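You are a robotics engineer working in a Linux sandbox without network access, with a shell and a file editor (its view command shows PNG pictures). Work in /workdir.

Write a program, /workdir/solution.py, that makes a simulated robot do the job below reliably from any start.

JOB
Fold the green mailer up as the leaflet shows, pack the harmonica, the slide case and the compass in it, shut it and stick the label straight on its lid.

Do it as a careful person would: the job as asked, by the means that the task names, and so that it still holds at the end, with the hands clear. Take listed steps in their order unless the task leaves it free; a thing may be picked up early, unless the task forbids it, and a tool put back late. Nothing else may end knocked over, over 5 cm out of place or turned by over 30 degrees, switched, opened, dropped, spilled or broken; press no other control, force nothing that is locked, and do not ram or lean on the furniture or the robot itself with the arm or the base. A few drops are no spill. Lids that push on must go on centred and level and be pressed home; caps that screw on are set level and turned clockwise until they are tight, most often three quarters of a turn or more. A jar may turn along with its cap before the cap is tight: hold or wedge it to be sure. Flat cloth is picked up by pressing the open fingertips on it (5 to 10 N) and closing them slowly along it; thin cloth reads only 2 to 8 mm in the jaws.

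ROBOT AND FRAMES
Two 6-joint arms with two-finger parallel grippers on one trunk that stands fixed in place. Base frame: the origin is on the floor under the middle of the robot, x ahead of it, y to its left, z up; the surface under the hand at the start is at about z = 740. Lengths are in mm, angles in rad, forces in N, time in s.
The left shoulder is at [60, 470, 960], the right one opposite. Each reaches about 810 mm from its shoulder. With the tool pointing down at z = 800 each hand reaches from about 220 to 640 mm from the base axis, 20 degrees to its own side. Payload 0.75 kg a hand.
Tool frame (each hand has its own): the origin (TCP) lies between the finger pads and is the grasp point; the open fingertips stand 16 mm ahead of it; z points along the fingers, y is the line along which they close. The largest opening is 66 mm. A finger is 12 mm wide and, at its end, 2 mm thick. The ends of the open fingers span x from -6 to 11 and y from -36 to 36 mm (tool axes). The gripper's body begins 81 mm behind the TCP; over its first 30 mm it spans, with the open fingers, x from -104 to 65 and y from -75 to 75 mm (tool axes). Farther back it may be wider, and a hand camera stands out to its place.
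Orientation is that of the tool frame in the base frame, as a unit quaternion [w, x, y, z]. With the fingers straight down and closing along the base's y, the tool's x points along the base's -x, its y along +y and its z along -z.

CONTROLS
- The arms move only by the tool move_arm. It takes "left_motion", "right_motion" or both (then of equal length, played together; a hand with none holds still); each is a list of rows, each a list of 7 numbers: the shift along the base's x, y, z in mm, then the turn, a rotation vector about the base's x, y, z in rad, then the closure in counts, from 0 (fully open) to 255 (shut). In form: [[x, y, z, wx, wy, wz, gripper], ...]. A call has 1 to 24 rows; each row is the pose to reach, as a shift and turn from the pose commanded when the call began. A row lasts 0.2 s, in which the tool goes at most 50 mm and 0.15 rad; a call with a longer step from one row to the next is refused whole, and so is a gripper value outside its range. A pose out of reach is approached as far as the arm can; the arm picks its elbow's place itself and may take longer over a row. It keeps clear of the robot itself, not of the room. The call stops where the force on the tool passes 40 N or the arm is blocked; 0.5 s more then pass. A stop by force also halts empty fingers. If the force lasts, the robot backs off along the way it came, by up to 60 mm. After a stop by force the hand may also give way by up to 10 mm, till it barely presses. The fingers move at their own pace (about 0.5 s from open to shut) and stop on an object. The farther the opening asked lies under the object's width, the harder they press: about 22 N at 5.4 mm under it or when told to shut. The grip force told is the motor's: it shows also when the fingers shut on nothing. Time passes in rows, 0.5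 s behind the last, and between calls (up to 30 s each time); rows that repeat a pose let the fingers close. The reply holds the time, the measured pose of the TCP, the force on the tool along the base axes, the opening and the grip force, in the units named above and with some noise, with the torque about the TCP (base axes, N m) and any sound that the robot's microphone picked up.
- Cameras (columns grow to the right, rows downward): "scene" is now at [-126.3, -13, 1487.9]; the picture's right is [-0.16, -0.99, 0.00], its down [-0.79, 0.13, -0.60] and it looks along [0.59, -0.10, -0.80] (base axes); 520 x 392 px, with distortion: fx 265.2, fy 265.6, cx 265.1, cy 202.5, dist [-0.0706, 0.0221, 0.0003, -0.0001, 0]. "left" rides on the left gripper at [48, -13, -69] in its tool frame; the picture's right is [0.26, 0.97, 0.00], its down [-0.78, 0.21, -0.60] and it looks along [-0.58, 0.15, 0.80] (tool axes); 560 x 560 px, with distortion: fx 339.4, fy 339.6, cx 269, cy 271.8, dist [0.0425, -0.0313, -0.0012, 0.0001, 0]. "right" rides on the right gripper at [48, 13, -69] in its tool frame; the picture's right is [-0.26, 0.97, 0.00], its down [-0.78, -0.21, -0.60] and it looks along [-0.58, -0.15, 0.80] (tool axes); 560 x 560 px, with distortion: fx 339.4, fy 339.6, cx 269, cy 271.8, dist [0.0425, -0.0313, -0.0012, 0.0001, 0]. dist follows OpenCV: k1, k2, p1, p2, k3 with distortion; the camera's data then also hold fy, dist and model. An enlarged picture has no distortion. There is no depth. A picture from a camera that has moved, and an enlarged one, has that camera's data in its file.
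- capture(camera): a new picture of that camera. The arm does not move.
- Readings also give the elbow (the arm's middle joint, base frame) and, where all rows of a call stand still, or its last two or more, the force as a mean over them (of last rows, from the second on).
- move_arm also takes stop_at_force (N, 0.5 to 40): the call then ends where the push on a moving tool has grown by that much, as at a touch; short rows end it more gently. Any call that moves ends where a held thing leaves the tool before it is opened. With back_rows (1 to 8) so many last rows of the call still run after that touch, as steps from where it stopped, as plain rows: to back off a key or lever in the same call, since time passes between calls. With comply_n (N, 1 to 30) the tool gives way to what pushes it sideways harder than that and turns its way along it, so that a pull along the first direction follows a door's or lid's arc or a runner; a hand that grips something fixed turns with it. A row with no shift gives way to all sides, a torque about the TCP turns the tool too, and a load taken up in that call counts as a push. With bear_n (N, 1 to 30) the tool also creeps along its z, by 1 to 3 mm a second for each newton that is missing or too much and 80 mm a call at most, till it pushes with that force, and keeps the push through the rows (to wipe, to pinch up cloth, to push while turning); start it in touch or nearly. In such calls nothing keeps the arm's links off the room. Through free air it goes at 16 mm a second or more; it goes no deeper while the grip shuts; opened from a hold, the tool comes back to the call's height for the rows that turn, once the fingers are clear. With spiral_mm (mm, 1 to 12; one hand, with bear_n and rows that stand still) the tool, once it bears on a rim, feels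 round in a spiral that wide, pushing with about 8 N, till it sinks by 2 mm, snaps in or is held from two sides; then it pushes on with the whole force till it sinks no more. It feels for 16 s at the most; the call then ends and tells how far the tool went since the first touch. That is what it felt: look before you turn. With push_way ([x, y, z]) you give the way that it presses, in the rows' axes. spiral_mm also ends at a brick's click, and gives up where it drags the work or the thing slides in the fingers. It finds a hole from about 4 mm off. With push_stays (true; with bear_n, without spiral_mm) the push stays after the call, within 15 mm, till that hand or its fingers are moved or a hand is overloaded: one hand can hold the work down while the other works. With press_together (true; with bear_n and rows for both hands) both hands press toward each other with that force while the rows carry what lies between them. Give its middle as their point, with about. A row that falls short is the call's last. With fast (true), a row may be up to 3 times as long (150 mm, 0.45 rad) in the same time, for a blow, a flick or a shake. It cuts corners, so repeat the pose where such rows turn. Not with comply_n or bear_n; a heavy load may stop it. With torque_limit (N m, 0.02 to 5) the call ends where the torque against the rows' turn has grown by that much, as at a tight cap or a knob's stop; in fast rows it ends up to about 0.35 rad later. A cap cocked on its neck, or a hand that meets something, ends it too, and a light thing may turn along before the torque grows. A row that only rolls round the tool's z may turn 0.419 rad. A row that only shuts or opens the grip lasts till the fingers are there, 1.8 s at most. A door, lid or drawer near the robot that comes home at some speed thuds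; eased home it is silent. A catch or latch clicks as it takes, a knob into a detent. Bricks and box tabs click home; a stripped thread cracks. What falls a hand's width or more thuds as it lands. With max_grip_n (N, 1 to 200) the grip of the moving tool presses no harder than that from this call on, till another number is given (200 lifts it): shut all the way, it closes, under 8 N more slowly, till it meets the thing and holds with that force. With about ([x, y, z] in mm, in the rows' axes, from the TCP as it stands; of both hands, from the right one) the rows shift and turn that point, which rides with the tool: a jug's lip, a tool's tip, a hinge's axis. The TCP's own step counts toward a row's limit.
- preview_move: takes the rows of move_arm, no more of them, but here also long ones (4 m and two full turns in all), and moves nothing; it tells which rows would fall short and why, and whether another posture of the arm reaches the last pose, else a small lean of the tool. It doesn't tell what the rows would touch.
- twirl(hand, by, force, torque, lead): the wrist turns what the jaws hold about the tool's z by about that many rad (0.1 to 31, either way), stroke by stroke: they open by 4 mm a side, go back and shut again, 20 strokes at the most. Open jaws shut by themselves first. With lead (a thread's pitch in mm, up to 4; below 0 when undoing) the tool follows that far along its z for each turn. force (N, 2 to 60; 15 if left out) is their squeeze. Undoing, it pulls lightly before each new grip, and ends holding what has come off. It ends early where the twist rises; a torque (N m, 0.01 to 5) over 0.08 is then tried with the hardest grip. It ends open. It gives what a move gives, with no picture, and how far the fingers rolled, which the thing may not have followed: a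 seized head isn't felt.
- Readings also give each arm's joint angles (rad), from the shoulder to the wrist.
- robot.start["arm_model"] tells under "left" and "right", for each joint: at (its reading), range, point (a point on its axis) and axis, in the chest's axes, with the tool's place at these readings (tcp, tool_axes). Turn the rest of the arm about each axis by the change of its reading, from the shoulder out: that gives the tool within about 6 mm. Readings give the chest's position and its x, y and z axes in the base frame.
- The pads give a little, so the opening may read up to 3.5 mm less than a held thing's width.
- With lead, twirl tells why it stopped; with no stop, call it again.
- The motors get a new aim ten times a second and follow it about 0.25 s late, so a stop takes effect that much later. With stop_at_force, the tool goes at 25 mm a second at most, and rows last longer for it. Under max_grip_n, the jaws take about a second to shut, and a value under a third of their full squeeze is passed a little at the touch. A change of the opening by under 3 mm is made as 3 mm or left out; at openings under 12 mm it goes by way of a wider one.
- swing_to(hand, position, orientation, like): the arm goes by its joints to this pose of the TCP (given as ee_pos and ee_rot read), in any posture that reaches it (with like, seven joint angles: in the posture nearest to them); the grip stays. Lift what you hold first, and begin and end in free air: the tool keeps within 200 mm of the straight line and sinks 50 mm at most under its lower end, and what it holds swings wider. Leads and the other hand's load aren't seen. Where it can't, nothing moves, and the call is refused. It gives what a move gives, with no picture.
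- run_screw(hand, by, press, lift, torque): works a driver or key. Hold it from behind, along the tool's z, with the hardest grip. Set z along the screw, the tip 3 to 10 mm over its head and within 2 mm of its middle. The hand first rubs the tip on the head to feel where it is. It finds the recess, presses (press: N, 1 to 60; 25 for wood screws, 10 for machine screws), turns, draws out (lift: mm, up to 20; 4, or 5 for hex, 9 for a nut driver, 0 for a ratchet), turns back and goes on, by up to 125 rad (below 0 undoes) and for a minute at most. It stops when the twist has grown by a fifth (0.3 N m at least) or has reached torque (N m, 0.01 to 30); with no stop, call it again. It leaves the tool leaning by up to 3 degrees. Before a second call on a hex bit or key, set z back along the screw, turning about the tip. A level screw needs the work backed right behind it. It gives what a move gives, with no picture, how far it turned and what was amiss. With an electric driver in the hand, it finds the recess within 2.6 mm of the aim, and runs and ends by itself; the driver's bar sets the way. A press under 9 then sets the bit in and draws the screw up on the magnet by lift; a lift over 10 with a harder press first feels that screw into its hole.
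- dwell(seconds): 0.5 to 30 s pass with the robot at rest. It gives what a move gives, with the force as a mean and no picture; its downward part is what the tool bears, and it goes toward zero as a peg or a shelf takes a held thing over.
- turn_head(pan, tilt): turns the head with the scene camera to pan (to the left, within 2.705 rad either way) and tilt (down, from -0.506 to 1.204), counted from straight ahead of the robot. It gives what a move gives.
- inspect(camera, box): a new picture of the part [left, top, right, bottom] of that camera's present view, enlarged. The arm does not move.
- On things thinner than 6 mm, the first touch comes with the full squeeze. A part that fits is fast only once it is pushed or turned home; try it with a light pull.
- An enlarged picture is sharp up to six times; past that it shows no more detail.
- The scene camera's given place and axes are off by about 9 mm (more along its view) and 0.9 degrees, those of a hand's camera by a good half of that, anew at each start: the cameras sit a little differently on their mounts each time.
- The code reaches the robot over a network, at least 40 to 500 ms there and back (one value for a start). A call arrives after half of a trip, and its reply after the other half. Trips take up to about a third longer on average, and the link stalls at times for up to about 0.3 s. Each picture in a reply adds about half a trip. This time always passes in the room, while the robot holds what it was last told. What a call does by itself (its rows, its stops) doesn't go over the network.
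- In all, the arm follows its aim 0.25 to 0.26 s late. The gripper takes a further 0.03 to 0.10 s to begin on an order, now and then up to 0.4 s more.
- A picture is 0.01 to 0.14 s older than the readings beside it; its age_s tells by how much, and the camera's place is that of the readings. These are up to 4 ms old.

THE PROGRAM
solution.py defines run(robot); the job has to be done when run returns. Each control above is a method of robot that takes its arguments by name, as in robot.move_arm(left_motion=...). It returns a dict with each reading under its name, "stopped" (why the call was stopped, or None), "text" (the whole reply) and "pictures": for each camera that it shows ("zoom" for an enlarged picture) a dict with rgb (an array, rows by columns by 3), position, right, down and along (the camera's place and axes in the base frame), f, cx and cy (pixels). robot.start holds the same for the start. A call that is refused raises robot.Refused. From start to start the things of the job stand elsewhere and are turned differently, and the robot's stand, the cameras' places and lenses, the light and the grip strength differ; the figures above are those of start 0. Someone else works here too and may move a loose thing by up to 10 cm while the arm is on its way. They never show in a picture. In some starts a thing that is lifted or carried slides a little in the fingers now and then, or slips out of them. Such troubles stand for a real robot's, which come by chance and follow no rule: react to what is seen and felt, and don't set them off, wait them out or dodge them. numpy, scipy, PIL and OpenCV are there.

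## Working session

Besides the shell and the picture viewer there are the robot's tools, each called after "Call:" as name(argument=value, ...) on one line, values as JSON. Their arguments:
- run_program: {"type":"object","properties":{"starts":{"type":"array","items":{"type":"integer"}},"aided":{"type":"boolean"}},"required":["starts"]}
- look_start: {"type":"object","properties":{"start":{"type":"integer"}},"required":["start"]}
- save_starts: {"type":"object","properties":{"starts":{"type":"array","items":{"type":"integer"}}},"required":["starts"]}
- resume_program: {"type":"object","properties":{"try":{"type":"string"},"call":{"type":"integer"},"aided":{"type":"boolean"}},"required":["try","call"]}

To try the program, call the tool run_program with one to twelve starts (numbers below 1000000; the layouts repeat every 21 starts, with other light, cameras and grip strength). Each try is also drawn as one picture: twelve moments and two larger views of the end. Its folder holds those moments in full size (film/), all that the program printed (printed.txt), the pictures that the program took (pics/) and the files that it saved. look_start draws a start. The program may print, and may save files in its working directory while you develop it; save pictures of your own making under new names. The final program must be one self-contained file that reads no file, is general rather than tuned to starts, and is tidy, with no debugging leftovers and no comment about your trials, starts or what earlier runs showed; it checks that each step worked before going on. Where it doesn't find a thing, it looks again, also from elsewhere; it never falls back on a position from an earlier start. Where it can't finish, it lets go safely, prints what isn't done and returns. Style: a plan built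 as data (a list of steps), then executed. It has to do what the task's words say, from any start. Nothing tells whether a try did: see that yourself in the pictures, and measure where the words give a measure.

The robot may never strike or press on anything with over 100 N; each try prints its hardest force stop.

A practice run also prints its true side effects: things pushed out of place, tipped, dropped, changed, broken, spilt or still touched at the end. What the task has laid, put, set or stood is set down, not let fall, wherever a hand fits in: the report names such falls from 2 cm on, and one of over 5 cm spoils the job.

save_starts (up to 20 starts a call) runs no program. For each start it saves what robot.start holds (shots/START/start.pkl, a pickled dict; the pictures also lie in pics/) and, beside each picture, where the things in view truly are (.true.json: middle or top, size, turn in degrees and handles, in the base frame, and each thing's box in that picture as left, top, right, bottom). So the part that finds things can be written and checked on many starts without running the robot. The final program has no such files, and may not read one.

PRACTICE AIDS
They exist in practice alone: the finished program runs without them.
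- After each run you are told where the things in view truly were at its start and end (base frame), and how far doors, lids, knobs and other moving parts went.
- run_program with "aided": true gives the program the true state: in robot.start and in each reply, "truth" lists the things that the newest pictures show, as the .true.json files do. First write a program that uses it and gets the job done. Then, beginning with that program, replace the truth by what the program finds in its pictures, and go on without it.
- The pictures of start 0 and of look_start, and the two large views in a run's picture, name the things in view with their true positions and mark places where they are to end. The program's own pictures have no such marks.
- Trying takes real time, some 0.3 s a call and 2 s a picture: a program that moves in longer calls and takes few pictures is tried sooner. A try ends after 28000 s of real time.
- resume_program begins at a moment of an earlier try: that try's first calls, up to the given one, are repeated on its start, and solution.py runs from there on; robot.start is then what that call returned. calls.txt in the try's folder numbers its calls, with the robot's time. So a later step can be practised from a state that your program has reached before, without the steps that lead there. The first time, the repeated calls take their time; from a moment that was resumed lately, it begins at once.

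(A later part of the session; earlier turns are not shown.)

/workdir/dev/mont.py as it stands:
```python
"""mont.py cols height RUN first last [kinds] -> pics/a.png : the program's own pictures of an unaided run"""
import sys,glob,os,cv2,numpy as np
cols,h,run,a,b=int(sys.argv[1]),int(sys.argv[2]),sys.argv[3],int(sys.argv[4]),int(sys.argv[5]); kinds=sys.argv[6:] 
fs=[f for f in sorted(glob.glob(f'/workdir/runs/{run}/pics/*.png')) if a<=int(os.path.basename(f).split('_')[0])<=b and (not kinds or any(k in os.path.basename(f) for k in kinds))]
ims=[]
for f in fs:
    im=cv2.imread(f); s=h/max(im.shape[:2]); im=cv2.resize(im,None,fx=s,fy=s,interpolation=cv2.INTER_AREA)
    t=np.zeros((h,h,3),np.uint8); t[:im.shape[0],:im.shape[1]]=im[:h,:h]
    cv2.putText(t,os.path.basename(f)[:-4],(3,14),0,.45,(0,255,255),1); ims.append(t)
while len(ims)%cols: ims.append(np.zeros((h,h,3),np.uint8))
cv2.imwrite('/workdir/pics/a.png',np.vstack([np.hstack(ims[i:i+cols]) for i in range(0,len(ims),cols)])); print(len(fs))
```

View /workdir/pics/a.png

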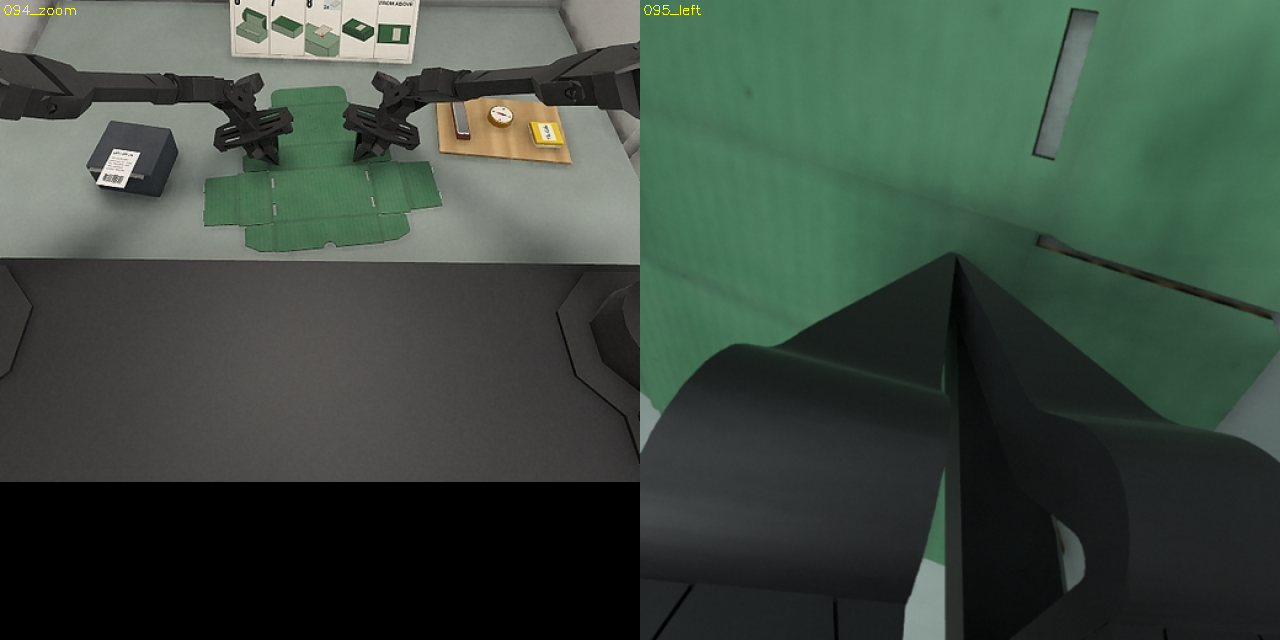

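```bash
cd /workdir && grep -h "square_blank.*slide_mailer:[0-9]* " runs/110_*/trace.txt runs/105_*/trace.txt runs/112_*/trace.txt| grep "|l" | sed -E 's/^[0-9]+ [0-9]+ [^ ]+ +//' | cut -c1-130 | head -24
```

```text
|l [-58 191   5] e[-0.6 -1.8  1.1] f[-9 -9 16] w0/23 |r [60 93  4] e[5.9 1.  0.8] f[ 7 -4 16] w0/24 
|l [-82  91   4] e[ 0.7 -4.5  0.6] f[ -5 -13  17] w0/23 |r [68 69  4] e[3.3 2.4 0.7] f[ 9 -1 16] w0/24 
|l [-173   86    4] e[-8.6  2.6  0.1] f[ 1 -6 14] w0/16 |r [-37 166   3] e[ 1.9  0.9 -0.6] f[11 -7 16] w0/16 
|l [ 42 126   4] e[-2.  -0.6  0.3] f[-15  -3  17] w0/26 |r [164  24   5] e[ 8.8 -1.8  1.5] f[ 1 11  8] w0/25 
|l [ 93 109   3] e[-2.7  1.6 -0.2] f[-16  -1  18] w0/24 |r [205  -2   8] e[ 6.9 -0.2  4.2] f[-1 10  9] w0/25 
|l [-71  75   3] e[-2.3 -2.7 -0.2] f[10  6  6] w0/24 |r [74 47  8] e[-4.1 -1.4  4.7] f[ 7 -5 13] w0/25 
|l [ -6 178   4] e[-2.4 -1.   0.8] f[-13  -8  18] w0/26 |r [123  91   6] e[8.  3.5 2.4] f[-2 -9 16] w0/25 
|l [-143   13    5] e[-6.6 -0.5  1.3] f[ 4 11  8] w0/26 |r [-5 88  5] e[ 0.9 -0.6  1. ] f[13 -5 18] w0/24 
|l [-72  66   5] e[-5.   1.2  1.3] f[9 6 7] w0/26 |r [85 65  5] e[2.  0.8 1.1] f[ 9 -4 17] w0/24 
|l [-81 141   2] e[-2.9 -1.9 -1.2] f[ -6 -10  13] w0/26 |r [67 95  3] e[ 3.6  0.2 -0.9] f[ 5 -9 14] w0/26 
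|l [-192   44    3] e[-11.2  -0.1  -0.3] f[3 8 6] w0/26 |r [-52 123   5] e[0.6 0.7 1.1] f[13 -7 18] w0/26 
|l [-45 115   3] e[-2.1 -2.4 -0.7] f[-11  -9  16] w0/25 |r [105  66   2] e[ 7.2  0.5 -1.9] f[-4  7  5] w0/26 
|l [-90 233   7] e[-0.1 -1.3  3. ] f[ -6 -10  19] w0/25 |r [ 52 174   3] e[ 5.4  1.3 -1.1] f[  6 -11  14] w0/24 
|l [-95  58   7] e[-2.2 -0.2  3.1] f[8 8 9] w0/25 |r [57 66  3] e[-0.  -3.6 -1.1] f[ 9 -5 15] w0/24 
|l [-172   23    7] e[-6.1  1.   3.5] f[ 3  9 10] w0/26 |r [-41 109   4] e[ 2.4 -0.1  0.5] f[14 -5 18] w0/25 
|l [-79  58   7] e[-1.5 -0.7  3.5] f[ 6 12  9] w0/26 |r [72 71  4] e[ 0.3 -1.4  0.6] f[  9 -10  16] w0/24 
|l [-142   13    6] e[-6.  -0.1  2.2] f[ 3 11  9] w0/18 |r [-4 88  4] e[ 2.  -1.1  0.8] f[14 -5 17] w0/18 
|l [-72  66   6] e[-4.3  1.7  2.3] f[9 6 8] w0/18 |r [84 64  5] e[1.4 1.1 1. ] f[ 8 -3 17] w0/18 
|l [-192   45    4] e[-10.7   0.7   0.6] f[ 4 10  5] w0/17 |r [-52 123   5] e[1.2 0.3 1.6] f[11 -9 17] w0/16 
|l [ 23 130   3] e[-1.9 -0.4 -0.8] f[-13  -7  16] w0/26 |r [162  54   4] e[8.1 0.1 0.6] f[-4  9  8] w0/26 
|l [ 13 183   4] e[-1.4 -1.3  0.7] f[-10 -11  17] w0/25 |r [160 149   8] e[-0.3  1.1  4.5] f[ 0 -9 17] w0/25 
|l [-14 119   4] e[-1.5 -2.   0.5] f[-14  -8  19] w0/20 |r [123  43   7] e[8.  1.2 3.1] f[-1 11 10] w0/21 
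|l [-116   40    5] e[-8.  -2.9  0.9] f[-4  9 10] w0/26 |r [ -5 153   4] e[ 1.6 -0.7  0.8] f[14 -4 19] w0/26 
|l [-56 175   4] e[-1.9 -0.4  0. ] f[-9 -9 16] w0/24 |r [76 96  4] e[4.8 2.  0.3] f[ 8 -9 18] w0/25 
```

```bash
cd /workdir && cat > solution.py <<'EOF'
def run(robot):
    robot.inspect(camera='scene',box=[220,78,325,156])
EOF
```

```text
(no output)
```

Call:
resume_program(try="131_start134", call=79, aided=true)

```text
start 134: the program ran to its end; ended at 81 s after 1 calls; force stops 1, the hardest at 40 N; side effects: ml box back is still touched; picture: runs/133_start134/film.png
truly, at the start (base frame, mm): green mailer middle [281.0, -88.0, 741.0], turned -72.0 degrees; harmonica middle [530.0, -332.0, 757.0], turned -2.0 degrees; green mailer inside top [285.0, -86.0, 743.0], turned -72.0 degrees; slide case middle [495.0, -499.0, 756.0], turned -1.0 degrees; compass middle [542.0, -418.0, 756.0], turned -25.0 degrees; label middle [357.0, 317.0, 815.0], turned -99.0 degrees; green mailer left back ear middle [324.0, 52.0, 741.0], turned to 0.0 degrees (shut 90.0, open 0.0); green mailer left lid wing middle [409.0, 68.0, 741.0], turned to 0.0 degrees (shut 90.0, open 0.0); green mailer back wall middle [362.0, -61.0, 741.0], turned to -0.0 degrees (shut 90.0, open 0.0); green mailer lid middle [442.0, -35.0, 741.0], turned to -0.0 degrees (shut 90.0, open 0.0); green mailer left outer wall middle [241.0, 34.0, 741.0], turned to -0.0 degrees (shut 90.0, open 0.0); keepsake board middle [523.0, -416.0, 744.0], turned -5.0 degrees; green mailer left wall top middle [231.0, 64.0, 741.0], turned to 0.0 degrees (shut 90.0, open 0.0); green mailer left inner wall middle [222.0, 95.0, 741.0], turned to 0.0 degrees (shut 90.0, open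 0.0); green mailer tuck flap middle [518.0, -10.0, 741.0], turned to -0.0 degrees (shut 90.0, open 0.0); green mailer right inner wall middle [340.0, -270.0, 741.0], turned to 0.0 degrees (shut 90.0, open 0.0)
truly, at the end (base frame, mm): green mailer middle [359.0, -43.0, 742.0], turned -84.0 degrees; harmonica middle [530.0, -332.0, 757.0], turned -2.0 degrees; green mailer inside top [363.0, -43.0, 743.0], turned -84.0 degrees; slide case middle [495.0, -499.0, 756.0], turned -1.0 degrees; compass middle [542.0, -418.0, 756.0], turned -25.0 degrees; label middle [357.0, 317.0, 815.0], turned -99.0 degrees; green mailer left back ear middle [429.0, 85.0, 742.0], turned to 0.2 degrees (shut 90.0, open 0.0); green mailer right back ear middle [456.0, -153.0, 742.0], turned to 0.1 degrees (shut 90.0, open 0.0); green mailer back wall middle [444.0, -34.0, 741.0], turned to 0.0 degrees (shut 90.0, open 0.0); green mailer right outer wall middle [373.0, -170.0, 742.0], turned to 0.1 degrees (shut 90.0, open 0.0); green mailer left outer wall middle [345.0, 84.0, 742.0], turned to 0.2 degrees (shut 90.0, open 0.0); green mailer left lid wing middle [516.0, 83.0, 742.0], turned to 0.1 degrees (shut 90.0, open 0.0); green mailer right lid wing middle [540.0, -132.0, 742.0], turned to 0.1 degrees (shut 90.0, open 0.0); green mailer right wall top middle [377.0, -202.0, 742.0], turned to -0.0 degrees (shut 90.0, open 0.0); green mailer left wall top middle [341.0, 116.0, 742.0], turned to 0.0 degrees (shut 90.0, open 0.0); green mailer lid middle [527.0, -24.0, 742.0], turned to 0.0 degrees (shut 90.0, open 0.0)
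truly, parts that move: green mailer left back ear turns from 90 (shut) to 0 (open) degrees: 0 at the start, 0 to 0.2 on the way, 0.2 at the end; green mailer left lid wing turns from 90 (shut) to 0 (open) degrees: 0 at the start, 0 to 0.1 on the way, 0.1 at the end; green mailer back wall turns from 90 (shut) to 0 (open) degrees: -0 at the start, -0 to -0 on the way, 0 at the end; green mailer lid turns from 90 (shut) to 0 (open) degrees: -0 at the start, -0 to -0 on the way, 0 at the end; green mailer left outer wall turns from 90 (shut) to 0 (open) degrees: -0 at the start, -0 to 0.2 on the way, 0.2 at the end; green mailer left wall top turns from 90 (shut) to 0 (open) degrees: 0 at the start, 0 to 0 on the way, 0 at the end; green mailer left inner wall turns from 90 (shut) to 0 (open) degrees: 0 at the start, 0 to 0 on the way, 0 at the end; green mailer tuck flap turns from 90 (shut) to 0 (open) degrees: -0 at the start, -0 to -0 on the way, -0 at the end
```

```bash
cd /workdir && cp dev/solution_131.py solution.py; python3 dev/mont.py 1 1100 133_start134 0 9999 zoom | tail -1
```

```text
1
```

View /workdir/pics/a.png

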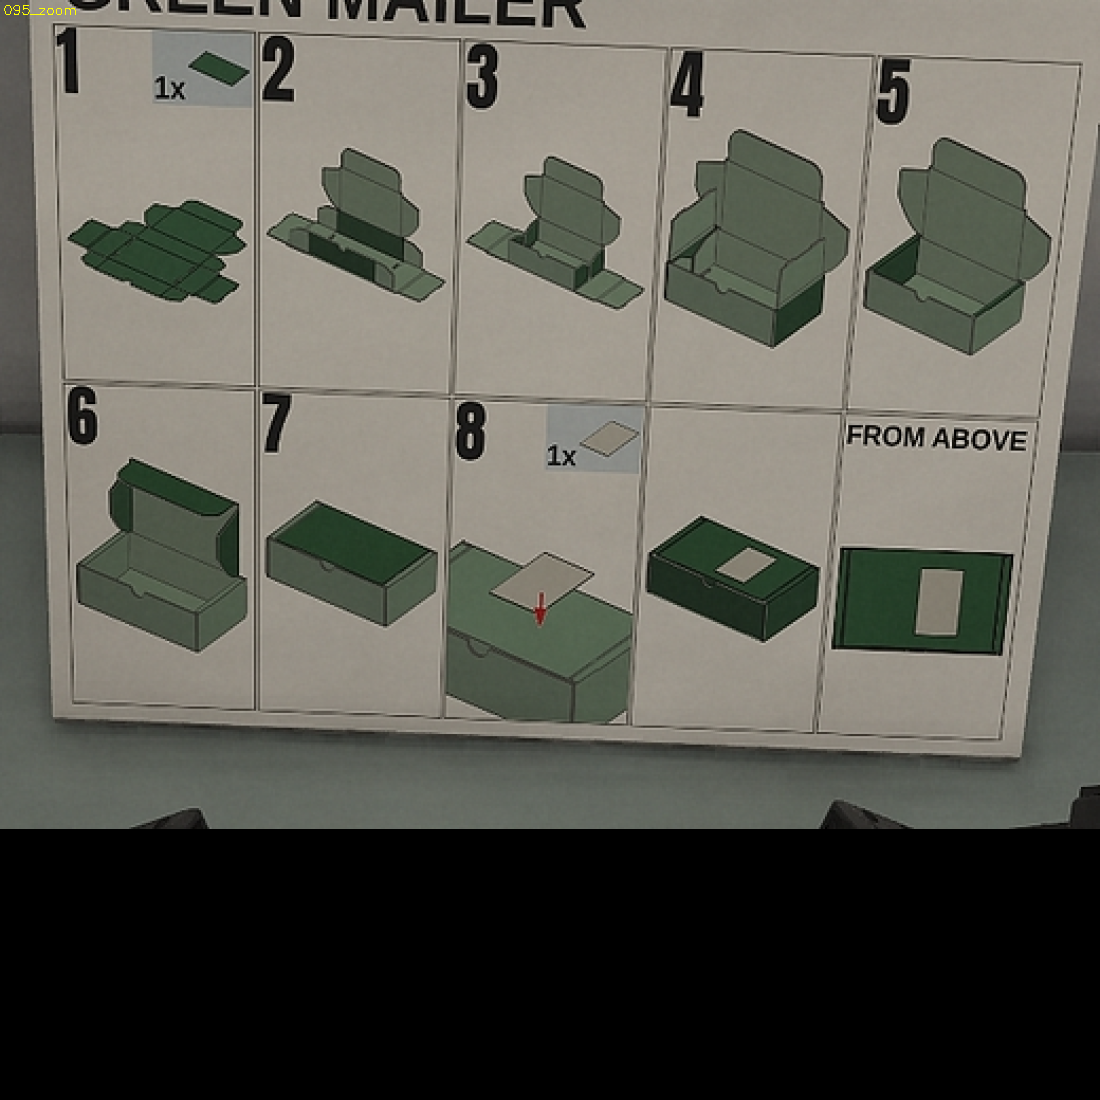

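```bash
cd /workdir && cmp solution.py runs/131_start144/solution.py && echo "identical to the tested file" && python3 -m py_compile solution.py && grep -c -E "peek|note\(|truth|pickle|[^_a-z]open\(" solution.py; rm -rf __pycache__
```

```text
identical to the tested file
0
```

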